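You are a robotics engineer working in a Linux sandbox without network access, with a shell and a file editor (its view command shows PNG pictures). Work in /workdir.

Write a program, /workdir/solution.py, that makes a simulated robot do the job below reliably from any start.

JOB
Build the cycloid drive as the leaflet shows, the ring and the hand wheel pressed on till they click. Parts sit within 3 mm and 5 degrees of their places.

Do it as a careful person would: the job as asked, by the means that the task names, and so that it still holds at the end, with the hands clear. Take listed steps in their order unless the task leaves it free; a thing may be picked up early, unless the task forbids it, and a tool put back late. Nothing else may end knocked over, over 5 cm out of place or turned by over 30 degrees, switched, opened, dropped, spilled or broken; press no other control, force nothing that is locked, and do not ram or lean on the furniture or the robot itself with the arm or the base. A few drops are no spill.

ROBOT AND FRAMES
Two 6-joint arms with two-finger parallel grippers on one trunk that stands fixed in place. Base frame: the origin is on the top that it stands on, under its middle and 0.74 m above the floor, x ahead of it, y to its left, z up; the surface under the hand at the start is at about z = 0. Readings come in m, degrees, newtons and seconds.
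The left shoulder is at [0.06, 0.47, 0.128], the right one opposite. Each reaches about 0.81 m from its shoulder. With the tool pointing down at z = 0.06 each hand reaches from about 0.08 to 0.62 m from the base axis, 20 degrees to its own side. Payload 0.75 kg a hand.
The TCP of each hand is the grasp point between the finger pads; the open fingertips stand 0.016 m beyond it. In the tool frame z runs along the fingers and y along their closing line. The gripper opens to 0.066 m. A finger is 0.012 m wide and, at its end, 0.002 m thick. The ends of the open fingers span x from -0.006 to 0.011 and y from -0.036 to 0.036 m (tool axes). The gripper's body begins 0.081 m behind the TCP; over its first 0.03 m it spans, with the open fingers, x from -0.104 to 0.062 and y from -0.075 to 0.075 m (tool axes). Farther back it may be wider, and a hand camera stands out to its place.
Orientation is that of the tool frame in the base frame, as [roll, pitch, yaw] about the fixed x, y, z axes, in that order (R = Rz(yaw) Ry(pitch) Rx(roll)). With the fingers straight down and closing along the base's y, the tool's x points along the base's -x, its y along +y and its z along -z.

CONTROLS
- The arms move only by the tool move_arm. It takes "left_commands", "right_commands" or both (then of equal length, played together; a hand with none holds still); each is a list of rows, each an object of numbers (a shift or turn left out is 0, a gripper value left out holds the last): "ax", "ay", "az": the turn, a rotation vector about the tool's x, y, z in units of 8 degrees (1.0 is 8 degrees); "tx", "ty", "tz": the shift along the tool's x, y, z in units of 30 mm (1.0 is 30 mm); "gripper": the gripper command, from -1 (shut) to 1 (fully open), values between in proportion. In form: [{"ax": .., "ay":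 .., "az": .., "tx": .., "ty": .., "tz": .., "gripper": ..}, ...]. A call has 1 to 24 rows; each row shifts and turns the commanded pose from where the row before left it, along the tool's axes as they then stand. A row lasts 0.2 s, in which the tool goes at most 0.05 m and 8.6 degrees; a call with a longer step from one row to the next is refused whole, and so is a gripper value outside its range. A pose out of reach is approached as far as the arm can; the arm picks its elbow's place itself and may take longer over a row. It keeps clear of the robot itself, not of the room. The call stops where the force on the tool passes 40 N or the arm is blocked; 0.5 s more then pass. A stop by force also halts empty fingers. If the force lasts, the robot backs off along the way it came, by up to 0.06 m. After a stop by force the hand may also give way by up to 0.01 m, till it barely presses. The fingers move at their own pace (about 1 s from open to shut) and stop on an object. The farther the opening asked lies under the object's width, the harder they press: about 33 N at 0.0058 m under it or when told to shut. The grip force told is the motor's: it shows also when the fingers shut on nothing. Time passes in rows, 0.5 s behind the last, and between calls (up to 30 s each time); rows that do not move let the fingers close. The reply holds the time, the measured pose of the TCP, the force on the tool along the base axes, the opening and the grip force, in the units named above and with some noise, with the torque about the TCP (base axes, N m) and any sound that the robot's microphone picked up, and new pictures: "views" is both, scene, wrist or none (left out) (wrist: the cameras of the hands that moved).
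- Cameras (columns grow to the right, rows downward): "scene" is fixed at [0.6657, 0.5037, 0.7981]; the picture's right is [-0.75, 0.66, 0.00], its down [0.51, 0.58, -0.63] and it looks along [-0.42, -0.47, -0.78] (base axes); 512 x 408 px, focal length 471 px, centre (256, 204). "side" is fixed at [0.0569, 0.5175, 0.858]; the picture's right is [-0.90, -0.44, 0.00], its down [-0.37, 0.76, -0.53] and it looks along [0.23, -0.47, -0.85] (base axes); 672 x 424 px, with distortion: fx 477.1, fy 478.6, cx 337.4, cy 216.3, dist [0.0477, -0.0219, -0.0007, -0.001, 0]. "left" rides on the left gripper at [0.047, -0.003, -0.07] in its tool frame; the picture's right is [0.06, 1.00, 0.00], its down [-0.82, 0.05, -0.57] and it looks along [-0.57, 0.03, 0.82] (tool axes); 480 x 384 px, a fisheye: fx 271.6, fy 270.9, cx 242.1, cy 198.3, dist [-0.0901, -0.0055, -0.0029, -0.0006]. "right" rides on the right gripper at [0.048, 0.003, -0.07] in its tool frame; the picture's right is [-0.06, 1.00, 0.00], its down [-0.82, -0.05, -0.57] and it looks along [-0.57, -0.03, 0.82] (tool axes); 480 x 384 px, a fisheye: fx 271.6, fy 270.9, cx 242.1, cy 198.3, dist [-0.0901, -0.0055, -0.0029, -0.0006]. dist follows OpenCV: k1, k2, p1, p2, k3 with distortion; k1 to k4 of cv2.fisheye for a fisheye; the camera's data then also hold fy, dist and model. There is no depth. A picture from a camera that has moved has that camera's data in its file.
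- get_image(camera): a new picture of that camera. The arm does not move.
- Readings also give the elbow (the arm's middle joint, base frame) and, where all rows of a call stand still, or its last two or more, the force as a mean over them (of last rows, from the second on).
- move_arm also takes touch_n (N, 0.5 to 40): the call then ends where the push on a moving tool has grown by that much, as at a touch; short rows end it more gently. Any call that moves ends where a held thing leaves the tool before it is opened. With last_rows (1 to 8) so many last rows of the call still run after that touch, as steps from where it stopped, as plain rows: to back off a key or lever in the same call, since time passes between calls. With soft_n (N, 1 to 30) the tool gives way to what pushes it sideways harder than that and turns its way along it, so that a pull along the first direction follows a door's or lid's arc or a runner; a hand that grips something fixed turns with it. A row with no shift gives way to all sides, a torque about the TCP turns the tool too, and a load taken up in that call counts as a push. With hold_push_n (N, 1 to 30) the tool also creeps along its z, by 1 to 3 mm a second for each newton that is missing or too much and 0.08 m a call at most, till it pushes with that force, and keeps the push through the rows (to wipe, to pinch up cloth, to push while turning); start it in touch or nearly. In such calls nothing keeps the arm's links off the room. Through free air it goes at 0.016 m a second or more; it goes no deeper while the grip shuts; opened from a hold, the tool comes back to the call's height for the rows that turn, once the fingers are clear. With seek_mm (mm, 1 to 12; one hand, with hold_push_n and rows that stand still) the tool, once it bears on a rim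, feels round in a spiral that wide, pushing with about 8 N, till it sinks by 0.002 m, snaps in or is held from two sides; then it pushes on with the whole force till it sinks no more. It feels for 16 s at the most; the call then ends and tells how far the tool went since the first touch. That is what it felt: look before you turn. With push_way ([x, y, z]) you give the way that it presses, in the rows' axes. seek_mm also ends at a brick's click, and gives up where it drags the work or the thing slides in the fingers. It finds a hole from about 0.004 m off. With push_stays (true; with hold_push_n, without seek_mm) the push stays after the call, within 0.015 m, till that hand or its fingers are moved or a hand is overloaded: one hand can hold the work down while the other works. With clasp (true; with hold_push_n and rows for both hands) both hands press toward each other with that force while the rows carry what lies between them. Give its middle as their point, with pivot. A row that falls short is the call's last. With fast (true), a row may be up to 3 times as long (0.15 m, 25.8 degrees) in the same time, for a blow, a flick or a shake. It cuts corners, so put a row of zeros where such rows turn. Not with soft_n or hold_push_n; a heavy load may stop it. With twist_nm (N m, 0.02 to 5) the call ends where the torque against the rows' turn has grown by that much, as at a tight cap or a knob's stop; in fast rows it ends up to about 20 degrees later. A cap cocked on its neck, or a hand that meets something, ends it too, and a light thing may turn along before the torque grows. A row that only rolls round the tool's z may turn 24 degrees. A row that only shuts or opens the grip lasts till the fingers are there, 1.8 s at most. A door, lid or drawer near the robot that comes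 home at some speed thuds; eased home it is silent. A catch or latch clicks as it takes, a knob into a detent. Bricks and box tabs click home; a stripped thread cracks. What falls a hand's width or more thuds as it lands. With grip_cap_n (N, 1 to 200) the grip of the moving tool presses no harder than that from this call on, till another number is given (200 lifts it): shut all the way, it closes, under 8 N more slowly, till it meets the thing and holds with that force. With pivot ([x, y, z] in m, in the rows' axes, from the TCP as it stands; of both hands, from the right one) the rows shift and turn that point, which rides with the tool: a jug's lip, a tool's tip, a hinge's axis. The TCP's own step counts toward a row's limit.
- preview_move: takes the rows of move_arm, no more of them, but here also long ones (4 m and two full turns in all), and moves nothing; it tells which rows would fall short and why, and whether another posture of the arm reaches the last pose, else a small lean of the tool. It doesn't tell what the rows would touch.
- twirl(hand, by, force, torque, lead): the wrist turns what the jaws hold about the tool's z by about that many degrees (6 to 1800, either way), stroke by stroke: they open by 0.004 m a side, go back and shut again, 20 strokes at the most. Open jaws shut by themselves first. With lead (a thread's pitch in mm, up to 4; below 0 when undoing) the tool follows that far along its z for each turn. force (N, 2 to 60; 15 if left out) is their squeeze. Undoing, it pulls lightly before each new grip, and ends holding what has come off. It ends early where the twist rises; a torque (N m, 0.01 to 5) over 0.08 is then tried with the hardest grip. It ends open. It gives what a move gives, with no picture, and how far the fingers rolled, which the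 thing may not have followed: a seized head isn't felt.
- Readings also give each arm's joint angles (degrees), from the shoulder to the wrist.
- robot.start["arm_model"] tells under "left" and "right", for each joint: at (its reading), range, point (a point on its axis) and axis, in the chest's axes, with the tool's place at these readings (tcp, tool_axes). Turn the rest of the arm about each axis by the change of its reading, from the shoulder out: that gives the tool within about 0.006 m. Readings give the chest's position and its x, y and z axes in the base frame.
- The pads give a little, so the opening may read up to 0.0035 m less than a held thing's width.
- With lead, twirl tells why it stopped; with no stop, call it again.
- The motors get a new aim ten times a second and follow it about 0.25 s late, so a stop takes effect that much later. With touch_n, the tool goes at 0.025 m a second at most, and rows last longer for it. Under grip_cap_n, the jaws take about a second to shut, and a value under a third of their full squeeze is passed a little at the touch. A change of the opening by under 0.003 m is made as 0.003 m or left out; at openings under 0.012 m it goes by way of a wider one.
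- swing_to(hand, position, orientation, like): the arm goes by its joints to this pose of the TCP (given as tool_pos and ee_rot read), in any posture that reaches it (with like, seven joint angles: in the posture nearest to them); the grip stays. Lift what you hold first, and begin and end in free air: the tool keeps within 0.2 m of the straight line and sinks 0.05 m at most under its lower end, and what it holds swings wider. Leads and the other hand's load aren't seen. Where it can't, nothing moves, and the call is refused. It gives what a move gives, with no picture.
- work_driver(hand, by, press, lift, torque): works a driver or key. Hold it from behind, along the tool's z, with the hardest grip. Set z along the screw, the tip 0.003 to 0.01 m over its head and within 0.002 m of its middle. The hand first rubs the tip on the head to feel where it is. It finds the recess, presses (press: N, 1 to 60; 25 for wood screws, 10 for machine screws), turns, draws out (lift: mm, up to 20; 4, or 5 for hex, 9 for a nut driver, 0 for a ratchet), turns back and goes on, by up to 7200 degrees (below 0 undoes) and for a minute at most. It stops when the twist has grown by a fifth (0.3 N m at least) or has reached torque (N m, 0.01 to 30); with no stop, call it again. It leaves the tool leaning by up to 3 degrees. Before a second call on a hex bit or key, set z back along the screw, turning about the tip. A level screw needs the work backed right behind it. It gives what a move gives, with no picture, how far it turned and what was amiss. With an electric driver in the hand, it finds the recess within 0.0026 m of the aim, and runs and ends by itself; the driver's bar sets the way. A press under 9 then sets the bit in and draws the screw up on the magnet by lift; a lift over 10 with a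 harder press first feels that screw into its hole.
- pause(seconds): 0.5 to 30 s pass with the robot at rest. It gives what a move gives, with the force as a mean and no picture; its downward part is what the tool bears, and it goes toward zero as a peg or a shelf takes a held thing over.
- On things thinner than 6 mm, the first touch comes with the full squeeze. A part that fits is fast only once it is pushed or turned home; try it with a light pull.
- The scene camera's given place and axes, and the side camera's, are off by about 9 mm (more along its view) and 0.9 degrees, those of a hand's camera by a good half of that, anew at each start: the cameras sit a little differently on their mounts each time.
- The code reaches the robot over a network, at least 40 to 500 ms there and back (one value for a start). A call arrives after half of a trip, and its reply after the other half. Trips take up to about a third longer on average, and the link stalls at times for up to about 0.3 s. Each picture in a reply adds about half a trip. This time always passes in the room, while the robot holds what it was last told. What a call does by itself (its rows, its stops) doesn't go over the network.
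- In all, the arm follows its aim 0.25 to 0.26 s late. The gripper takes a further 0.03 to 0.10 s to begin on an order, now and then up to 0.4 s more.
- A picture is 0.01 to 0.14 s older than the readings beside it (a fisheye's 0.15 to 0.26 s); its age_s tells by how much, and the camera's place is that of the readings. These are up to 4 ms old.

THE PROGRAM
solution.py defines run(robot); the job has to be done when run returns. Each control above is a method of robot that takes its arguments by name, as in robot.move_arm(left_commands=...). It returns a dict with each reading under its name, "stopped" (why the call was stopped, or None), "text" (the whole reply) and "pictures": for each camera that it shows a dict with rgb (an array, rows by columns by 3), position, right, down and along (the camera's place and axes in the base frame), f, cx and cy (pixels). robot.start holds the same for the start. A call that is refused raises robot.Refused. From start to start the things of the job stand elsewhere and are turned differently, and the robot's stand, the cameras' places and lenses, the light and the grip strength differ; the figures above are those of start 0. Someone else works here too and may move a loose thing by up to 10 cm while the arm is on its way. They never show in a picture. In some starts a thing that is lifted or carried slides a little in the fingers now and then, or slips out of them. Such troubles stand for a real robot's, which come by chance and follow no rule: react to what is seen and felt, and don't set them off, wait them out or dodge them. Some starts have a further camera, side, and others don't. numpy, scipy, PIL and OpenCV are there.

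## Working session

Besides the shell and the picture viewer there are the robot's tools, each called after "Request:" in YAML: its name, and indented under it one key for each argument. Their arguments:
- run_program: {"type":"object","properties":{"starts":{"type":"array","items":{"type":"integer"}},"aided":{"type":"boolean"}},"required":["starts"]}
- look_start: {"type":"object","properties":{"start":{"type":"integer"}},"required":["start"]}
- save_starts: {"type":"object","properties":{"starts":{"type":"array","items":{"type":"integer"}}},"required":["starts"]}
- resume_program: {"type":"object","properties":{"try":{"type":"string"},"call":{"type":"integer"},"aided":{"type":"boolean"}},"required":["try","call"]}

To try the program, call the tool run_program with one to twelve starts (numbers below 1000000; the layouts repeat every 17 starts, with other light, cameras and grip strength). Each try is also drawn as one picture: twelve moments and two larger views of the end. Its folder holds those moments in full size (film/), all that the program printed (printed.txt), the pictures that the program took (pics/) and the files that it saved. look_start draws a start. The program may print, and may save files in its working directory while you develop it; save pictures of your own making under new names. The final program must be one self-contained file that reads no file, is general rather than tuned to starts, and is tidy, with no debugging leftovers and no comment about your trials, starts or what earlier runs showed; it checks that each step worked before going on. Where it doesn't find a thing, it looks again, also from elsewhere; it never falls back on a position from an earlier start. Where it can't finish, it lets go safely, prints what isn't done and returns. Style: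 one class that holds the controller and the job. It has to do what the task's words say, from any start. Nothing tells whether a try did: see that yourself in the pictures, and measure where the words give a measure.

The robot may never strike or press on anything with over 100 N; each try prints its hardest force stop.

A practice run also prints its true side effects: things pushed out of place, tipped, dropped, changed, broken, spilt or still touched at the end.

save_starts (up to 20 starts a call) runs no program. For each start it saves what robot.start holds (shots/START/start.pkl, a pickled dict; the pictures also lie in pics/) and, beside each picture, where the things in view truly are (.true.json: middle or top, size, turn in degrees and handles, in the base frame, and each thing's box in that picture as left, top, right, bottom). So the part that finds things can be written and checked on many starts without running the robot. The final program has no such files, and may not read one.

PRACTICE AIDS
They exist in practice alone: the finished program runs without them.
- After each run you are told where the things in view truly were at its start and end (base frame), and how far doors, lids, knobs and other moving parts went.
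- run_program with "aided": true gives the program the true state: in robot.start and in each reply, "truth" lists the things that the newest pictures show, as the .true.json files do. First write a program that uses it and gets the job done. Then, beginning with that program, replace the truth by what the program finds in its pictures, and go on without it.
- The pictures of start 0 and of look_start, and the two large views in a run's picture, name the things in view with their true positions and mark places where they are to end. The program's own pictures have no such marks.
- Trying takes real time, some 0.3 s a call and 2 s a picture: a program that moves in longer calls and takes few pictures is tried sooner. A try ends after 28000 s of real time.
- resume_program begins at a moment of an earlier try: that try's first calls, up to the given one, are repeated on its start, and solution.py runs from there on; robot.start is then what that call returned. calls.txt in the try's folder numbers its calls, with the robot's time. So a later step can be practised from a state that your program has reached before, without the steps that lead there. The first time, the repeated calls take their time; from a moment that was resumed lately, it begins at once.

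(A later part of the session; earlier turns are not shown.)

```bash
cd /workdir; sed -n 520,547p dev/p4_job.py; cat dev/p3_class.py
```

```text
                if patience < 0:
                    return
                try:
                    self.step(kind)
                    patience -= 1
                except Trouble as trouble:
                    print(f'Trying again, as {trouble}.')
                    self.upset = True
                    patience -= 4

    def run(self):
        self.build()
        for _ in range(3):
            try:
                if self.upset:
                    self.free_hands()
                for arm in self.arms:
                    self.park(arm)
                break
            except Trouble as trouble:
                print(f'The hands are not clear, as {trouble}.')
                self.upset = True
        undone = [kind.name for kind in PARTS if not self.done(kind)]
        print(f'Not done: {", ".join(undone)}.' if undone else 'The drive is built.')


def run(robot):
    CycloidBuilder(robot).run()


class Trouble(Exception):
    """A step did not work out; the text says how."""


class CycloidBuilder:
    """The controller of both arms and the job."""

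    def __init__(self, robot):
        self.robot = robot
        self.arms = []
        for i, hand in enumerate(HANDS):
            start = read_pose(robot.start, hand)
            self.arms.append(Record(
                name=hand, terms=slice(i * ARM_TERMS, (i + 1) * ARM_TERMS), command=start, held=None, parked=False,
                mount=inv(start) @ view_of(robot.start['pictures'][hand]).T, calibrated=False, anchored=False,
                lead=np.zeros((6, 2)), lead_doubt=np.array([np.diag([b / 4, b / 4]) ** 2 for b in DEAD_BAND])))
        self.clicked = False    # whether the part that is being put in has clicked
        self.note(robot.start)
        # The unknowns of the calibration: both arms' terms, then x, y and yaw of each mark.
        self.first_guess = np.zeros(2 * ARM_TERMS)
        self.first_doubt = np.tile(ARM_DOUBT, 2)
        self.terms = self.first_guess.copy()
        self.doubt = np.diag(self.first_doubt ** 2)
        self.sightings = []
        self.leaflet = None
        self.base = None
        self.loose = []         # parts on the table
        self.rests = []         # the stands from which parts were taken
        self.built = []         # parts on the base, with their poses in its frame
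        self.surveys = 0
        self.ready = self.base_lost = self.upset = False

    # ------------------------------------------------------------ calibration

    def tool(self, arm, q=None):
        """The true pose of the tool at these joint readings."""
        q = arm.q if q is None else q
        return chain(arm.name, q + misreading(arm.name, q) @ self.terms[arm.terms][:12])[0]

    def mount(self, arm):
        return arm.mount @ twist(self.terms[arm.terms][12:])

    def aim(self, arm, T):
        """The joint readings at which the tool truly has this pose."""
        q = joints_for(arm.name, T)
        return q - misreading(arm.name, q - self.terms[arm.terms][:6]) @ self.terms[arm.terms][:12]

    def new_mark(self, T, height, level_doubt, yaw_doubt):
        """Adds a thing that stands still near T to the unknowns."""
        mark = Record(terms=slice(len(self.terms), len(self.terms) + 3), height=height)
        place, doubt = [T[0, 3], T[1, 3], yaw_of(T)], np.array([level_doubt, level_doubt, yaw_doubt])
        self.terms, self.first_guess = np.r_[self.terms, place], np.r_[self.first_guess, place]
        self.first_doubt = np.r_[self.first_doubt, doubt]
        self.doubt = np.pad(self.doubt, (0, 3))
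        self.doubt[mark.terms, mark.terms] = np.diag(doubt ** 2)
        return mark

    def expect(self, arm, q, mark):
        """Pose of a mark (None: the tool) in the camera's frame, and how it depends on the unknowns."""
        errors = misreading(arm.name, q)
        q = q + errors @ self.terms[arm.terms][:12]
        tool = chain(arm.name, q)[0]
        camera = tool @ self.mount(arm)
        T = tool if mark is None else flat(*self.terms[mark.terms], mark.height)
        J = np.zeros((6, len(self.terms)))
        own, axes = J[:, arm.terms], camera[:3, :3]
        own[:3, 12:15], own[3:, 15:] = -axes, -axes
        own[:3, 15:] = -np.cross(axes.T, T[:3, 3] - camera[:3, 3]).T
        if mark is not None:
            own[:, :12] = -joint_effects(arm.name, q, T[:3, 3]) @ errors
            J[[0, 1, 5], mark.terms] = np.eye(3)
        return inv(camera) @ T, np.kron(np.eye(2), T[:3, :3].T) @ J

    def learn(self, view, mark, fit, rounds=1, unturned=False):
        """Adds a fit to the sightings; if unturned, without what it says about the thing's yaw."""
        doubt = spread(0.1, 0.1, 0.08, 0.08) if mark is None else UNMODELLED + unturned * spread(0.5, 2, 1, 1000)
        self.sightings.append((view.arm, view.q, mark, sighting(fit, doubt)))
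        if unturned:
            self.sightings[-1][3].T = fit.T @ flat(yaw=self.terms[mark.terms][2] - yaw_of(view.T @ fit.T))
            self.sightings[-1][3].rest *= 0
        self.solve(rounds)
        self.place_view(view)

    def solve(self, rounds):
        """Solves for all unknowns from all sightings, giving little weight to those that disagree."""
        for _ in range(rounds):
            rows, misses = [], []
            for arm, q, mark, seen in self.sightings:
                T, J = self.expect(arm, q, mark)
                miss = seen.root @ untwist(inv(seen.T) @ T) + seen.rest
                weight = 1 / np.sqrt(1 + miss @ miss / 20) if seen.settled else 1
                rows.append(weight * seen.root @ J)
                misses.append(weight * miss)
                seen.settled = True
            J, stiffness = np.vstack(rows), 1 / self.first_doubt ** 2
            self.doubt = np.linalg.inv(J.T @ J + np.diag(stiffness))
            self.terms -= self.doubt @ (J.T @ np.concatenate(misses) + stiffness * (self.terms - self.first_guess))

    def place_view(self, view):
        view.mount = self.mount(view.arm)
        view.T = self.tool(view.arm, view.q) @ view.mount
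        return view

    def calibrate_mount(self, arm):
        """Finds where the camera sits on the hand from the outline of the open fingers."""
        view = self.look(arm)
        edges, guess = finger_edges(view.gap), inv(view.mount)
        shifts = lattice(*[np.arange(-13.5, 14, 1.5) * MM] * 3)
        guess = guess @ pose(shifts[edge_scores(view, edges, guess, shifts, 2.5).argmax()])
        fit = fit_pose(view, lambda T: edges, guess, spread(5, 5, 0.6, 0.6), (10, 6, 4, 3, 2, 2))
        if fit.share > 0.6:
            self.learn(view, None, fit, rounds=3)
        return fit.share > 0.6

    def calibrate(self, arm):
        """Looks at the base from many sides, which shows how the arm's joints are misread."""
        tours = zip(np.linspace(-150, 150, 9), (0, 18, -18) * 3, (0.19, 0.16, 0.22) * 3)
        good = 0
        for roll, side, distance in sorted(tours, key=lambda tour: tour[0] * -np.sign(arm.q[5] + 1e-9)):
            viewpoint = self.viewpoint(arm, self.base.T[:3, 3], distance, roll * DEG, side * DEG)
            if viewpoint.cost < np.inf:
                self.travel(arm, viewpoint.T, FULL_GAP)
                good += self.see_base(self.look(arm))
        if good < 4:
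            raise Trouble(f'the {arm.name} camera hardly sees the base')
        arm.calibrated = True

    # ------------------------------------------------------------ moving

    def note(self, reply):
        for arm in self.arms:
            arm.q = joints_for(arm.name, read_pose(reply, arm.name))
            arm.gap, arm.joints = reply[arm.name + '_finger_gap'], reply[arm.name + '_joint angles']
        heard = ''.join(line for line in reply.get('text', '').split('\n') if line.startswith('heard'))
        self.clicked |= 'snap' in heard or 'click' in heard

    def send(self, arm, rows, **options):
        try:
            reply = self.robot.move_arm(**{arm.name + '_commands': rows}, **options)
        except self.robot.Refused as refusal:
            raise Trouble(f'a move was refused: {refusal}')
        self.note(reply)
        if reply['stopped']:
            self.lose_track(arm)
        return reply

    def lose_track(self, arm):
        """After the robot has moved its own aim, counts it from where the arm stands."""
        arm.command, arm.anchored = chain(arm.name, arm.q)[0], False

    def anchor(self, arm):
        """Gives the robot its aim outright, in free air: rows only shift it, and their errors add up."""
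        T = chain(arm.name, arm.q + friction(arm.name, arm.q)[:, 0])[0]
        turn = Rotation.from_matrix(T[:3, :3]).as_euler('xyz', degrees=True)
        try:
            reply = self.robot.swing_to(hand=arm.name, position=T[:3, 3].tolist(), orientation=turn.tolist(),
                                        like=list(arm.joints))
        except self.robot.Refused:
            return
        self.note(reply)
        arm.command, arm.anchored = T, not reply['stopped']

    def drive(self, arm, goals, speed=0.04, gap=None, free=True):
        """Moves through joint goals. The command leads each joint by its friction, then eases off so
        that nothing creeps. What the joints miss in free air corrects the lead."""
        path, ways = [arm.q], []
        for goal in goals:
            poses = [chain(arm.name, q)[0] for q in np.linspace(path[-1], goal, 5)]
            steps = np.array([untwist(inv(A) @ B) for A, B in zip(poses, poses[1:])]).reshape(4, 2, 3)
            count = int((4 * np.linalg.norm(steps, axis=2) / [speed, 7.5 * DEG]).max()) + 1
            shares = np.arange(1, count + 1) / count
            shares = np.r_[shares[:-1], 1 - 0.3 / count, 1] if count > 2 else shares
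            change = goal - path[-1]
            path += list(path[-1] + shares[:, None] * change)
            ways += [np.sign(change) * (abs(change) > 0.04 * DEG)] * len(shares)
        bias, band = np.array([friction(arm.name, q) + arm.lead for q in path[1:]]).transpose(2, 0, 1)
        commands = path[1:] + bias + ways * band
        commands[:-1] += (np.diff(path, axis=0)[:-1] / 0.2 * LAG).clip(-DEG, DEG)
        commands = list(commands)
        commands += [commands[-1], commands[-1], path[-1] + bias[-1]]
        rows = []
        for q in commands:
            start, end = arm.command, chain(arm.name, q)[0]
            step = untwist(inv(start) @ end)
            count = int(max(np.linalg.norm(step[:3]) / 0.048, np.linalg.norm(step[3:]) / (8.4 * DEG))) + 1
            poses = [start @ twist(step * i / count) for i in range(count + 1)]
            rows += [row_between(A, B) for A, B in zip(poses, poses[1:])]
            arm.command = end
        if gap is not None:
            rows[0]['gripper'] = min(2 * gap / FULL_GAP - 1, 1.)
        for i in range(0, len(rows), 24):
            reply = self.send(arm, rows[i:i + 24])
            if reply['stopped']:
                raise Trouble(f'the {arm.name} arm was stopped: {reply["stopped"]}')
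        if free and arm.anchored:
            self.adapt_lead(arm, ways[-1], path[-1] - arm.q, np.linalg.norm(path[-1] - path[0]))

    def adapt_lead(self, arm, ways, misses, travelled):
        for lead, doubt, way, miss, usual in zip(arm.lead, arm.lead_doubt, ways, misses, DEAD_BAND):
            doubt += np.eye(2) * (usual * (0.02 + 0.15 * min(travelled, 1))) ** 2
            if way:
                gain = doubt @ [1, way] / ([1, way] @ doubt @ [1, way] + (DEG * (0.14 + min(travelled, 0.3))) ** 2)
                lead[:] = (lead + gain * miss).clip(-0.6 * usual, 0.6 * usual)
                doubt -= np.outer(gain, [1, way] @ doubt)

    def nearest(self, arm, T, point, height=0.):
        """Joints that bring a point of the tool to its place at pose T, and what it misses now. The heavy
        joints can't make small steps well: where it will do they stay, and the wrist makes up for them."""
        goal = self.aim(arm, T)
        effects = joint_effects(arm.name, joints_for(arm.name, T), carry(T, point))
        miss = effects @ (goal - arm.q)
        for staying in ([0, 1, 2], [0, 2], [0]):
            change = np.zeros(6)
            change[staying] = (arm.q - goal)[staying]
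            change[3:] = -np.linalg.solve(effects[[0, 1, 5], 3:], (effects @ change)[[0, 1, 5]])
            left = effects @ change
            if abs(left[2]) < max(0.8 * height, 0.5 * MM) and np.linalg.norm(left[3:]) < 0.6 * DEG:
                return goal + change, miss
        return goal, miss

    def settle(self, arm, T, point=TIP, level=0.5 * MM, height=1.2 * MM, tries=12):
        """Brings a point of the tool to its place at pose T. Each try lands a little off, by chance,
        so the longer it takes, the less closely it has to land."""
        for slack in 1 + 0.13 * np.arange(tries):
            goal, miss = self.nearest(arm, T, point, height)
            if max(np.hypot(*miss[:2]) / level, abs(miss[2]) / height, np.linalg.norm(miss[3:]) / DEG) < slack:
                return
            self.drive(arm, [goal], speed=0.015)

    def grip(self, arm, gap, force=200):
        self.send(arm, [{'gripper': min(2 * gap / FULL_GAP - 1, 1.)}], grip_cap_n=force)

    def summit(self):
        """The height of what is built so far."""
        return max([PIN_TOP * MM] + [top_of(part.kind, part.seat) for part in self.built])

    def on_base(self, place):
        return (abs(carry(inv(self.base.T), [*place, 0])[:2]) < 0.062).all()

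    def clearance(self, arm, T, gap, spared=()):
        """The least room round the hand and its load at this pose, less a margin for the bulky part."""
        fine = finger_points(gap)
        if arm.held:
            rim = np.c_[round_of(10, arm.held.kind.radius * MM), np.zeros(10)]
            fine = np.vstack([fine, carry(arm.held.in_hand, rim)])
        waist, lean = joints_for(arm.name, T)[:2]
        elbow = SHOULDER[arm.name] + about_z(waist) @ about_y(lean)[:, 2] * UPPER_ARM[2]
        points = np.vstack([elbow, carry(T, HAND_BULK), carry(T, fine)])
        margin = np.r_[np.full(1 + len(HAND_BULK), 0.012), np.zeros(len(fine))]
        room = np.minimum(np.where(margin > 0, points[:, 2], 1.), ASIDE - abs(points[:, 1]))
        room = np.minimum(room, (np.linalg.norm(points[:, None] - POST[:, :3], axis=2) - POST[:, 3]).min(1))
        if self.leaflet is not None:
            distances = behind_leaflet(carry(inv(self.leaflet), points))
            room = np.min([room, distances.max(1) - 0.004, -distances[:, 1]], 0)
        posts = [(*SHOULDER[hand][:2], 0.068, 0.18) for hand in HANDS]
        posts += [(*thing.T[:2, 3], thing.kind.radius * MM, top_of(thing.kind, thing.T))
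                  for thing in self.loose if not any(thing is other for other in spared)]
        if self.base is not None:
            outside = (abs(carry(inv(self.base.T), points)[:, :2]) - 0.062).max(1)
            off_base = np.minimum(np.maximum(outside, points[:, 2] - PLATE * MM), np.maximum(
                np.linalg.norm(points[:, :2] - self.base.T[:2, 3], axis=1) - 0.055, points[:, 2] - self.summit()))
            working = any(self.base is other for other in spared)
            room = np.minimum(room, np.where(working & (margin == 0), 1., off_base))
        posts = np.array(posts)
        beside = np.linalg.norm(points[:, None, :2] - posts[:, :2], axis=2) - posts[:, 2]
        return (np.minimum(room, np.maximum(beside, points[:, 2:] - posts[:, 3]).min(1)) - margin).min()

    def strain(self, arm, T, gap, spared=(), least=0.001):
        """What a pose costs: infinite if it is out of reach or hits something, else the less the roomier."""
        stretch = np.linalg.norm(wrist_of(arm.name, T))
        if stretch > REACH:
            return np.inf
        q = self.aim(arm, T)
        slack = np.minimum(q - JOINT_LOW, JOINT_HIGH - q).min()
        room = self.clearance(arm, T, gap, spared) - least if slack > 0 else 0
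        if room <= 0:
            return np.inf
        return (3 * ramp(stretch, REACH - 0.035, REACH) ** 2 + 2 * ramp(-slack, -12 * DEG, 0)
                + 6 * ramp(-room, -0.015, 0) ** 2 + ramp(-room, -0.04, 0))

    def aloft(self, arm, q, height, radius):
        """The joints with the tool at least that high and drawn in to that distance from the shoulder."""
        T = self.tool(arm, q)
        T[2, 3] = max(T[2, 3], height)
        wrist = wrist_of(arm.name, T)
        radius = min(radius, np.sqrt(max((REACH - 0.005) ** 2 - wrist[2] ** 2, 0.04)))
        T[:2, 3] -= wrist[:2] * max(0, 1 - radius / np.hypot(*wrist[:2]))
        return self.aim(arm, T)

    def travel(self, arm, T, gap=None):
        """Takes the hand through free air to a pose, with the other arm out of the way."""
        for other in self.arms:
            if other is not arm:
                self.park(other)
        arm.parked = False
        self.fly(arm, self.aim(arm, T), gap)

    def fly(self, arm, goal, gap=None):
        def room(q):
            return self.clearance(arm, self.tool(arm, q), max(arm.gap, gap or 0))

        enough = min(room(arm.q), room(goal), 0.02 if arm.calibrated else 0.04) - 0.003
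        routes = [[goal]] + [[self.aloft(arm, q, height, radius) for q in (arm.q, goal)] + [goal]
                             for radius, height in product((1, 0.4, 0.3), (0.12, 0.2, 0.3))]
        rooms = []
        for route in routes:
            rooms.append(min(room(q) for a, b in zip([arm.q] + route, route) for q in np.linspace(a, b, 14)))
            if rooms[-1] >= enough:
                break
        self.drive(arm, routes[int(np.argmax(rooms))], 0.022 if arm.held else 0.04, gap)
        self.anchor(arm)

    def station(self, arm, bearing, radius, height, lean):
        """A pose high over the table, at a bearing from straight ahead toward the other arm."""
        yaw = bearing * (1 if arm.name == 'right' else -1)
        return flat(*SHOULDER[arm.name][:2], yaw) @ pose((radius, 0, height), (0, -lean, 0)) @ DOWN

    def park(self, arm):
        if not arm.parked:
            self.fly(arm, self.aim(arm, self.station(arm, 0, 0.24, 0.22, 0)))
            arm.parked = True

    def viewpoint(self, arm, target, distance, roll, side=0.):
        """A safe pose with about this roll of the hand, from which the camera has the target in plain sight."""
        to_target = target - SHOULDER[arm.name]
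        sight = self.mount(arm)[:3, 3] + distance * np.array([-0.26, 0, 0.966])
        best = Record(cost=np.inf, arm=arm)
        for lean, turn in product(np.arange(-10, 51, 10) * DEG, (0, -20 * DEG, 20 * DEG)):
            T = (pose(target, (0, 0, np.arctan2(to_target[1], to_target[0]))) @ pose(turn=(side, -lean, 0))
                 @ DOWN @ flat(yaw=roll + turn) @ pose(-sight))
            cost = self.strain(arm, T, FULL_GAP, least=0.01 if arm.calibrated else 0.025) + 2 * abs(lean) + 2 * abs(turn)
            if cost < best.cost:
                best.cost, best.T = cost, T
        return best

    # ------------------------------------------------------------ seeing

    def look(self, arm):
        reply = self.send(arm, [{'tx': 0.}], views='wrist')
        view = view_of(reply['pictures'][arm.name])
        view.hand, view.arm, view.q, view.gap = arm.name, arm, arm.q, arm.gap
        return self.place_view(view)

    def look_round(self, target, distance):
        """Gives views of a place from three sides, one by one, with whichever arm is better placed."""
        for roll, side in ((0, 0), (110, 15), (-110, -15)):
            options = [self.viewpoint(arm, target, distance, roll * DEG, side * DEG) for arm in self.arms]
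            best = min(options, key=lambda option: option.cost + 2 * option.arm.parked)
            if best.cost < np.inf:
                self.travel(best.arm, best.T, FULL_GAP)
                yield self.look(best.arm)

    def outline(self, view, thing):
        """The outline of a thing in a view, less what the base, its parts and the part in the hand hide."""
        shape, others = thing.kind.shape, []
        if thing is self.base:
            shape = shape + SHAFT_END * any(part.kind is CAM for part in self.built)
            others = [(part.kind.shape, part.seat, True) for part in self.built]
        elif thing.place != 'table':
            shape, base = whole(thing.kind) if thing.place == 'fallen' else shape, inv(view.T) @ self.base.T
            others = [(part.kind.shape, base @ part.seat, False) for part in self.built if part is not thing]
            others.append((BASE.shape, base, False))
        if view.arm.held and view.arm.held is not thing:
            others.append((view.arm.held.kind.shape, inv(view.mount) @ view.arm.held.in_hand, False))
        return outline_in(view, shape, others)

    def measure(self, view, thing):
        """Refines the pose of a thing that stands where its mark has it. Tells whether it was there."""
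        if thing.place == 'fallen':
            return self.follow([view], thing, spread(1.5, 1.5, 3, 3), 6) > 0.45
        guess, J = self.expect(view.arm, view.q, thing.mark)
        doubt = J @ self.doubt @ J.T + UNMODELLED
        unsure = np.sqrt(np.trace(doubt[:3, :3]) + doubt[5, 5] * (thing.kind.radius * MM) ** 2)
        span = np.clip(2 * unsure * view.f[0] / np.linalg.norm(guess[:3, 3]), 4, 16)
        fit = fit_pose(view, self.outline(view, thing), guess, doubt, np.geomspace(span, 2, 5))
        return self.accept(view, thing, fit, thing.mark)

    def accept(self, view, thing, fit, mark):
        if fit is None or fit.share < 0.55:
            return False
        self.learn(view, mark, fit, rounds=1 if view.arm.calibrated else 4)
        thing.mark, thing.T = mark, turned_like(view.T @ fit.T, thing.T, thing.kind.period)
        return True

    def follow(self, views, thing, doubt, span):
        """Refines the pose of a fallen part, view by view. Gives the mean share of its edges found."""
        shares = []
        for view in views:
            fit = fit_pose(view, self.outline(view, thing), inv(view.T) @ thing.T, doubt, np.geomspace(span, 2, 4))
            shares.append(fit.share if fit else 0.4)
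            if shares[-1] > 0.4:
                thing.T = view.T @ fit.T
                doubt = np.linalg.inv(np.linalg.inv(doubt) + fit.root.T @ fit.root) + spread(0.7, 0.7, 1, 1)
        return np.mean(shares)

    def recognise(self, view, thing, x, y):
        """The best fit of a thing near a place, however it is turned."""
        kind, outline = thing.kind, self.outline(view, thing)
        period = TURN / 4 if kind is BASE else kind.period
        count = int(period * kind.radius / 4.5) + 1
        guess = inv(view.T) @ flat(x, y, yaw_of(thing.T), thing.foot)
        found = search(view, outline, guess, 12 * MM, (np.arange(count) - count // 2) * period / count)
        found = found[:8 if kind.name == 'cam' else 1]
        if kind is BASE:
            found = [T @ flat(yaw=i * period) for T in found for i in range(4)]
        doubt = spread(4, 1.5, 0.4, 20 if period else 0.1) if view.arm.calibrated else spread(8, 12, 4, 8)
        span = max(4, (3 if view.arm.calibrated else 7) * MM * view.f[0] / np.linalg.norm(guess[:3, 3]))
        fits = [fit_pose(view, outline, T, doubt, np.geomspace(span, 2, 6)) for T in found]
        return max(filter(None, fits), key=lambda fit: fit.share, default=None)

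    def candidates(self, view, kind, area, known=()):
        """The loose parts of a kind that a view shows within an area, or where known ones were, best first."""
        places = [row for row in spots([view], kind, area, self.leaflet)[:8] if row[0] > 0.5]
        found = []
        for score, x, y, foot in [(*row, kind.lies * MM) for row in places] + [(1, *t.T[:2, 3], t.foot) for t in known]:
            if self.on_base((x, y)):
                continue
            thing = Record(kind=kind, place='table', T=flat(x, y), foot=foot)
            fit = self.recognise(view, thing, x, y)
            if fit and fit.share > 0.55:
                thing.T = view.T @ fit.T
                thing.foot = kind.lies * MM * (thing.T[2, 3] > kind.lies * MM / 2)
                found.append(Record(thing=thing, view=view, fit=fit, score=score * fit.share))
        found.sort(key=lambda seen: -seen.fit.share)
        return [seen for i, seen in enumerate(found) if all(apart(seen.thing.T, other.thing.T) > 0.014 for other in found[:i])]

    def restock(self, view, kind, near):
        """Updates the loose parts of a kind round a place from a view. Gives those that it shows."""
        shown = []
        close = [thing for thing in self.loose if thing.kind is kind and apart(thing.T, near) < 0.014]
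        for seen in self.candidates(view, kind, near[:2, 3] + [[-0.13], [0.13]], close):
            known = [thing for thing in self.loose if thing.kind is kind and apart(thing.T, seen.thing.T) < 0.014]
            thing = known[0] if known else seen.thing
            if seen.fit.share > (0.6 if known else 0.7):
                thing.foot = seen.thing.foot
                self.accept(view, thing, seen.fit, self.new_mark(seen.thing.T, thing.foot, 0.05, 0.3))
                self.loose += [] if known else [thing]
                shown.append(thing)
        return shown

    def see_base(self, view, anew=False):
        """Updates the base's pose from a view. Anew: it may have shifted since it was last seen."""
        base = self.base
        if anew:
            base.mark = self.new_mark(base.T, 0., 3 * MM, 2 * DEG)
        if self.measure(view, base):
            return True
        for _, x, y in spots([view], BASE, base.T[:2, 3] + [[-0.13], [0.13]], self.leaflet)[:2]:
            fit = self.recognise(view, base, x, y)
            if fit and fit.share > 0.65:
                return self.accept(view, base, fit, self.new_mark(view.T @ fit.T, 0., 0.05, 0.3))
        return False

    def survey(self, arm):
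        """Pictures of the arm's half of the table from high up; each time with the hand turned another way."""
        roll = flat(yaw=(0, 50, -50)[self.surveys // 2 % 3] * DEG)
        self.surveys += 1
        views = []
        for bearing, radius, lean in STATIONS:
            T = self.station(arm, bearing * DEG, radius, 0.25, lean * DEG)
            self.travel(arm, T @ roll if self.strain(arm, T @ roll, FULL_GAP, least=0.02) < np.inf else T, FULL_GAP)
            views.append(self.look(arm))
        return views

    def find_base(self, views):
        if self.base is None:
            self.base = Record(kind=BASE, place='table', T=flat(1, 0), foot=0.)
        found = [(*row, view) for view in views for row in spots([view], BASE, TABLE, self.leaflet)[:1]]
        found.sort(key=lambda row: -row[0])
        fits = [(self.recognise(view, self.base, x, y), view) for _, x, y, view in found[:4]]
        fits = sorted((entry for entry in fits if entry[0]), key=lambda entry: -entry[0].good.sum() * entry[0].share)
        if not any(self.accept(view, self.base, fit, self.new_mark(view.T @ fit.T, 0., 0.1, 0.3)) for fit, view in fits):
            raise Trouble('the base is not in sight')
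        self.base_lost = False

    def take_stock(self, views):
        """Lists the loose parts that the views show. Those seen by both arms tie the arms' frames together."""
        self.loose = []
        for kind in PARTS:
            groups = []
            for seen in (seen for view in views for seen in self.candidates(self.place_view(view), kind, TABLE)):
                group = next((group for group in groups if apart(group[0].thing.T, seen.thing.T) < 0.02), None)
                groups.append([seen]) if group is None else group.append(seen)
            groups.sort(key=lambda group: -sum(seen.score ** 3 for seen in group))
            for group in groups[:len(self.seats(kind))]:
                group.sort(key=lambda seen: seen.score)
                thing = group[-1].thing
                mark = self.new_mark(thing.T, thing.foot, 0.05, 0.3)
                for seen in group:
                    if seen.score > 0.7:
                        self.learn(seen.view, mark, seen.fit, rounds=0, unturned=True)
                thing.mark = mark
                self.loose.append(thing)
        self.solve(2)
        for thing in self.loose + [self.base]:
            thing.T = flat(*self.terms[thing.mark.terms], thing.foot)

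    def get_ready(self):
        for arm in self.arms:
            self.anchor(arm)
            self.calibrate_mount(arm)
        views = [view for arm in self.arms for view in self.survey(arm)]
        self.leaflet = find_leaflet(views)
        self.find_base(views)
        for arm in self.arms[::-1]:
            self.calibrate(arm)
        self.leaflet = find_leaflet([self.place_view(view) for view in views])
        self.take_stock(views)
        self.ready = True
```

```bash
cd /workdir; cat dev/p2_parts.py
```

```text
# ---------------------------------------------------------------- the parts

PINS = round_of(7, 45)
PLATE, PIN_TOP, THROW = 10, 36, 3.5
SHAFT = prism([circle(6)], 10, 40.6, RED, 'tvso')


def pin(radius, top, x=0., y=0.):
    return [prism([circle(radius - 0.07, x, y)], top - 1.3, top - 0.3, LIGHT, 'tc'),
            prism([circle(radius, x, y)], PLATE, top - 1.3, DARK, 'b')]


def ramp(value, low, high):
    return ((value - low) / (high - low)).clip(0, 1)


# Colour tests on the logarithms of red/green, blue/green and brightness, relative to the table.
def is_dark(red, blue, light):
    return ramp(-light, 0.2, 0.4) * ramp(red + blue, -0.04, 0.08) * ramp(-abs(red - blue), -0.4, -0.25)


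def is_white(red, blue, light):
    return ramp(red + blue, 0.02, 0.16) * ramp(light, -0.2, 0.05) * ramp(-abs(red - blue), -0.3, -0.2)


def is_red(red, blue, light):
    return ramp(red, 0.4, 0.7) * ramp(blue, -0.6, -0.4)


def is_yellow(red, blue, light):
    return ramp(-blue, 0.4, 0.7) * ramp(red, -0.1, 0.1)


def is_green(red, blue, light):
    return ramp(-red, 0.15, 0.35) * ramp(-blue, 0.1, 0.3)


def is_blue(red, blue, light):
    return ramp(blue - red, 0.5, 0.9)


def is_bluish(red, blue, light):
    return ramp(blue - red, 0.08, 0.35) * ramp(blue, 0.05, 0.2)


def holds(point, turns, start=0.):
    return [(*point, start + i * TURN / turns) for i in range(turns)]


# What is known of each kind of part, in its own frame, whose origin lies under its axis:
#   period  the turn after which it looks the same (0: any)
#   lies    the height of its foot where it is found
#   bands   the height of its middle, the radii between which its colour is, and those where it is not
#   holds   places of the fingertips, each with a turn of the hand
#   width   the gap of the fingers that hold it; play: how much more they open to pass over it
#   leeway  how far off the fingers may be as they pass over it
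#   seat    x and z of its place on the base
#   gates   heights of its foot at which it threads onto something, each with a shift in x and a leeway
KINDS = {kind.name: kind for kind in (
    Record(name='base', period=TURN, radius=88, height=PIN_TOP, lies=0, colour=is_dark, bands=(9, 0, 58, 90, 100),
           shape=[prism([polygon([(-62, -62), (62, -62), (62, 62), (-62, 62)])], 3.3, PLATE, DARK, 'tb')]
           + pin(2.5, 30) + [solid for x, y in PINS for solid in pin(3.5, PIN_TOP, x, y)]),
    Record(name='roller', period=0, radius=8, height=18, lies=0, colour=is_white, bands=(16, 4, 8, 12, 18),
           shape=[prism([circle(7.88), circle(4.2)], 0, 17.8, WHITE, 'tc')],
           holds=holds((0, 0, 6), 24), width=16, play=12, leeway=1.2, seat=(0, PLATE), gates=[(PIN_TOP, 0, 0.45)]),
    Record(name='cam', period=TURN, radius=13, height=42, lies=0, colour=is_red, bands=(18, 0, 6, 26, 32),
           shape=[prism([circle(9.6, THROW)], 0.5, 10, RED, 'tbv'), SHAFT],
           holds=holds((0, 0, 27), 24), width=12, play=14, leeway=1.2, seat=(0, PLATE), gates=[(30, 0, 0.4)]),
    Record(name='bearing', period=0, radius=16, height=10, lies=0, colour=is_bluish, bands=(10, 11, 15, 19, 25),
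           shape=[prism([circle(16), circle(10)], 0, 9.6), prism([circle(14.5), circle(11.5)], 9.6, 10, BLUE, 'ts')],
           holds=holds((0, 0, 4), 24), width=32, play=10, leeway=1.2, seat=(THROW, PLATE),
           gates=[(52, -2.5, 1.2), (20, 0, 0.35)]),
    Record(name='disc', period=TURN / 6, radius=40, height=10, lies=9, colour=is_yellow, bands=(17, 18, 34, 47, 55),
           shape=[prism([cycloid(7, 45, 8.35, THROW), circle(16.2)]
                        + [circle(6.8, *at) for at in round_of(6, 26.5, 30 * DEG)], 0.4, 10, YELLOW, 'tcb')],
           holds=holds((0, 0, 5.8), 6), width=44, play=6.5, leeway=0.45, seat=(THROW, PLATE),
           gates=[(28, 0, 0.5), (20, 0, 0.35)]),
    Record(name='flange', period=TURN / 3, radius=33, height=27, lies=0, colour=is_blue, bands=(22, 7, 13, 40, 46),
           shape=[prism([circle(12.8), circle(6.5)], 14.6, 26.5, BLUE, 'tc')]
           + [prism([spoke(a * DEG, 26.5, 8.5, 6.5)], 8.5, 14.6, BLUE, 'tb') for a in (30, 150, 270)],
           holds=holds((0, 0, 18), 24), width=26, play=12, leeway=1.2, seat=(0, 11.5), gates=[(44, 0, 0.35)]),
    Record(name='ring', period=TURN / 7, radius=54, height=6, lies=9, colour=is_green, bands=(14, 38, 52, 60, 67),
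           shape=[prism([circle(53.9), circle(36.4)] + [circle(4.15, *at) for at in PINS], 0.3, 6, GREEN, 'tcb')],
           holds=[(x, y, 0.8, np.arctan2(y, x) + side * TURN / 4)
                  for x, y in round_of(7, 45, TURN / 14) for side in (-1, 1)],
           width=17.5, play=10, leeway=1, seat=(0, 28), gates=[(PIN_TOP, 0, 0.4)]),
    Record(name='wheel', period=TURN / 8, radius=20, height=18, lies=0, colour=is_dark, bands=(12, 0, 16, 27, 33),
           shape=[prism([knob(8, 18.8, 0.94)], 4, 16.8, DARK, 'tb')],
           holds=holds((0, 0, 5.5), 8), width=37, play=12, leeway=1, seat=(0, 40), gates=[(52, 0, 0.35)]))}
BASE, ROLLER, CAM, BEARING, DISC, FLANGE, RING, WHEEL = KINDS.values()
PARTS = (ROLLER, CAM, BEARING, DISC, FLANGE, RING, WHEEL)       # in the leaflet's order

# Shapes that suit certain views better: a roller in the hand or fallen over, the cam sunk in its
# bearing, and the end of its shaft as a landmark on the base.
WHOLE_ROLLER = [prism([circle(7.88), circle(4.2)], 0.4, 17.8, WHITE, 'tcbv')]
SUNK_CAM = [prism([circle(9.7, THROW)], 9, 10, RED, 'ts'), SHAFT]
SHAFT_END = [prism([circle(6)], 40, 50.6, RED, 'tv')]


def whole(kind):
    return WHOLE_ROLLER if kind is ROLLER else kind.shape


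def top_of(kind, T):
    """The greatest height of a part at this pose."""
    return T[2, 3] + (max(kind.height * T[2, 2], 0) + kind.radius * np.sin(tilt_of(T))) * MM


def in_place(kind, T):
    """Whether a part with this pose relative to its seat sits there. The cam's turn is put right later."""
    turn = abs(wrap(yaw_of(T), kind.period)) if kind.period else 0
    return (np.hypot(*T[:2, 3]) < 2.5 * MM and abs(T[2, 3]) < 3.5 * MM and tilt_of(T) < 5 * DEG
            and turn < (15 if kind is CAM else 6) * DEG)


def postures(kind):
    """The ways in which a fallen part may lie, as poses about its middle."""
    tilts = ((0, 1), (12, 6), (25, 10), (40, 12)) + ((65, 12), (90, 24)) * (kind.height > kind.radius / 2)
    spins = np.linspace(0, kind.period, int(kind.period * kind.radius / 9) + 1, endpoint=False)
    return [flat(yaw=way) @ pose(turn=(0, tilt * DEG, 0)) @ flat(yaw=spin - way, z=-kind.height * MM / 2)
            for tilt, count in tilts for way in np.arange(count) * TURN / count for spin in spins]


# The leaflet's stand, seen from the middle of its front edge: width, depth, height, lean of its face.
LEAFLET = Record(width=0.42, depth=0.193, height=0.265, lean=0.55)
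TABLE = np.array([[-0.14, -0.56], [0.62, 0.56]])    # the part of the table within reach
ASIDE = 0.575                                       # farther to the side than this there may be a wall


def behind_leaflet(points):
    """Signed distances of points, given in the leaflet's frame, from the five planes that bound it."""
    return points @ LEAFLET_PLANES[:, :3].T + LEAFLET_PLANES[:, 3]


LEAFLET_PLANES = np.array([np.array([-1, 0, LEAFLET.lean, 0]) / np.hypot(1, LEAFLET.lean), [1, 0, 0, -LEAFLET.depth],
                           [0, 1, 0, -LEAFLET.width / 2], [0, -1, 0, -LEAFLET.width / 2], [0, 0, 1, -LEAFLET.height]])

# Points on the bulk of a hand, and balls (x, y, z, radius) round the post between the arms.
HAND_BULK = np.vstack([lattice([-0.104, -0.05, 0, 0.062], [-0.075, 0, 0.075], [-0.081, -0.12]),
                       lattice([-0.14], [-0.03, 0.03], [-0.11, -0.16]), lattice([-0.04, 0.04], [-0.04, 0.04], [-0.2]),
                       [(0.06, 0, -0.06)]])
POST = np.array([(0, 0, 0.0, 0.046), (0, 0, 0.025, 0.046), (0, 0, 0.06, 0.04)]
                + [(-0.45 * (z - 0.07), 0, z, 0.028) for z in np.arange(0.09, 0.5, 0.03)])

# Where a hand surveys the table: bearing and distance from its shoulder, and its lean away from it.
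STATIONS = ((20, 0.3, 10), (55, 0.42, 10), (78, 0.42, 10), (92, 0.3, -3), (120, 0.21, -20), (70, 0.24, -18), (30, 0.2, -20))

# Level offsets with which a tight fit is tried in turn.
PECKS = [(0, 0)] * 3 + round_of(4, 0.6 * MM) + [(0, 0)] + round_of(6, 1.1 * MM, 0.5) + round_of(6, 1.7 * MM)

LEANS = np.array([0, 7, -7, 14, -14, 21, -21]) * DEG
STEEP_LEANS = np.array([28, -28, 35, -35, 42, -42]) * DEG
OVERHEAD = 8 * DEG      # from this lean on the camera looks along the cam's shaft and can't tell its turn


def grasp(hold, lean):
    """The tool's pose in a part's frame, leaning about the closing line of the fingers."""
    x, y, z, yaw = hold
    return flat(x * MM, y * MM, yaw, z * MM) @ pose(turn=(0, lean, 0)) @ DOWN @ pose(-TIP)


def finger_points(gap):
    ridge = np.array([(0, 2, 16), (10, 2, 16), (-6, 9, 0), (13, 9, 0), (-13, 17, -18), (17, 17, -18),
                      (0, 35, -32), (0, 55, -48)]) * MM + [0, gap / 2, 0]
    return np.vstack([ridge, ridge * [1, -1, 1]])


def finger_bulk(gap):
    """Points that fill the lower part of both fingers."""
    points = lattice(np.arange(-12.5, 18, 2.5), np.arange(0, 18, 2), np.arange(-17, 17, 3)) * MM
    points = points[(np.c_[points, np.ones(len(points))] @ FINGER_PLANES[0].T).max(1) < 0.3 * MM] + [0, gap / 2, 0]
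    return np.vstack([points, points * [1, -1, 1]])


# ---------------------------------------------------------------- finding things by colour

def colours_at(view, points):
    """Colour logarithms where the points (rows by columns) appear, and which of them are in sight."""
    if view.colours is None:
        image = np.log(cv2.GaussianBlur(view.rgb, (0, 0), 0.8) + 10)
        view.colours = np.dstack([image[..., 0] - image[..., 1], image[..., 2] - image[..., 1], image.mean(2)])
        top = lattice(np.arange(-0.05, 0.45, 0.01), np.arange(-0.4, 0.4, 0.01), [0])
        colours, seen = colours_at(view, top[None])
        table = colours[:, seen].T
        if len(table) > 20:
            table = table[table[:, 2] >= np.percentile(table[:, 2], 30)]
            table = table[table[:, :2].sum(1) <= np.percentile(table[:, :2].sum(1), 70)]
            view.colours -= np.median(table, 0)
    P = carry(inv(view.T), points)
    uv = project(view, P)
    seen = in_picture(view, uv) & (P[..., 2] > 0.02)
    if view.hand:
        seen[seen] = ~behind_fingers(carry(view.mount, P[seen]), view.mount[:3, 3], view.gap - 2 * MM)
    return np.moveaxis(sample(view.colours, uv), -1, 0), seen


def spots(views, kind, area, leaflet=None, lift=0.):
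    """Places within the area where the views have the kind's colour in its size: rows of score, x, y."""
    level, *radii = np.array(kind.bands) * MM
    step = max(1.5 * MM, radii[1] / 14)
    xs, ys = (np.arange(low - radii[3], high + radii[3], step) for low, high in area.T)
    points = lattice(xs, ys, [level + lift]).reshape(len(xs), len(ys), 3)
    match, sight = np.zeros((2, len(xs), len(ys)), np.float32)
    for view in views:
        colours, seen = colours_at(view, points)
        eye = view.T[:3, 3]
        seen &= np.linalg.norm(points[..., :2] - eye[:2], axis=2) < 1.5 * eye[2]
        if leaflet is not None:
            seen[seen] = ~behind(LEAFLET_PLANES, carry(inv(leaflet), points[seen]), carry(inv(leaflet), eye))
        match += kind.colour(*colours) * seen
        sight += seen
    grid = np.arange(-int(radii[3] / step), int(radii[3] / step) + 1) * step
    distance = np.hypot(grid[:, None], grid)
    score = 0
    for sign, inner, outer, least in ((1, *radii[:2], 0.6), (-1, *radii[2:], 0.35)):
        band = ((distance >= inner) & (distance <= outer)).astype(np.float32)
        sums = [cv2.filter2D(image, -1, band / band.sum(), borderType=cv2.BORDER_CONSTANT) for image in (match, sight)]
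        score = score + np.where(sums[1] > least, sign * sums[0] / sums[1].clip(least), -1)
    score = score.astype(np.float32)
    peaks = (score >= cv2.dilate(score, np.ones((len(grid) // 2 | 1,) * 2))) & (score > 0.35)
    return distinct(np.c_[score[peaks], points[peaks][:, :2]], [], radii[2])


def distinct(rows, known, least):
    """Of rows that begin with score, x and y, best first, those apart from better ones and from known places."""
    found = []
    for row in sorted(rows, key=lambda row: -row[0]):
        if all(np.linalg.norm(row[1:3] - place) > least for place in known + [other[1:3] for other in found]):
            found.append(row)
    return found


def find_leaflet(views):
    """The pose of the leaflet's stand: where paper stands behind bare table in all the views."""
    half = LEAFLET.width / 2
    face = lattice([0], np.linspace(-half + 0.008, half - 0.008, 15), [0.008, 0.03, 0.07])
    face[:, 0] = LEAFLET.lean * face[:, 2]
    bare = np.vstack([lattice([-0.008, -0.03], np.linspace(-half, half, 15), [0]),
                      lattice([0, 0.02], [-half - 0.05, -half - 0.012, half + 0.012, half + 0.05], [0])])
    best = np.array([0.45, 0, 0])
    for span in ((0.15, 0.2, 0.3), (0.024, 0.04, 0.08), (0.006, 0.01, 0.02)):
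        tries = best + lattice(*(np.linspace(-s, s, n) for s, n in zip(span, (15, 11, 7))))
        points = np.stack([carry(flat(*at), np.vstack([face, bare])) for at in tries])
        score = 0
        for view in views:
            (red, blue, light), seen = colours_at(view, points)
            paper = np.tanh((red + blue - 0.08) / 0.04) * (abs(red + blue) < 0.3) * (light > -0.45) * seen
            score = score + paper[:, :len(face)].sum(1) - paper[:, len(face):].sum(1)
        best = tries[score.argmax()]
    return flat(*best)


def outline_in(view, shape, others=()):
    """Gives the shape's edges that the view shows at a pose; others, which may hide them, are
    (shape, pose, attached), with the pose in the shape's frame if attached, else in the camera's."""
    def outline(T):
        edges = edges_of(shape, inv(T)[:3, 3])
        P = carry(T, edges[:, :3] + 0.6 * MM * edges[:, 6:9])
        keep = in_picture(view, project(view, P))
        if view.hand:
            keep &= ~behind_fingers(carry(view.mount, P), view.mount[:3, 3], view.gap)
        for other, where, attached in others:
            back = inv(T @ where if attached else where)
            keep &= ~hidden(other, carry(back, P), back[:3, 3])
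        return edges[keep]
    return outline


def search(view, outline, guess, reach, turns):
    """The level shifts within reach and the turns of the guess whose edges suit the picture, best first."""
    shifts = lattice(*[np.linspace(-reach, reach, 13)] * 2, [0])
    blur = max(1, reach / 9 * view.f[0] / np.linalg.norm(guess[:3, 3]))
    found = []
    for turn in turns:
        T = guess @ flat(yaw=turn)
        edges = outline(T)
        if len(edges) >= 14:
            scores = edge_scores(view, edges, T, shifts, blur)
            found.append((scores.max(), T @ pose(shifts[scores.argmax()])))
    return [T for _, T in sorted(found, key=lambda entry: -entry[0])]


# ---------------------------------------------------------------- calibration

ARM_TERMS = 18      # 6 joint offsets, 6 terms of sag, 6 for the camera's mount
ARM_DOUBT = np.r_[np.array([1.5, 1.5, 1.5, 3, 3, 3]) * DEG, [0.04] * 6, [5 * MM] * 3, [0.45 * DEG] * 3]
UNMODELLED = spread(0.4, 0.5, 0.2, 0.12)


def sighting(fit, doubt):
    """Weights and offset of a fit's residual, allowing for a further doubt about the pose."""
    soften = np.linalg.inv(np.linalg.cholesky(np.eye(6) + fit.root @ doubt @ fit.root.T))
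    return Record(T=fit.T, root=soften @ fit.root, rest=soften @ fit.rest, settled=False)
```

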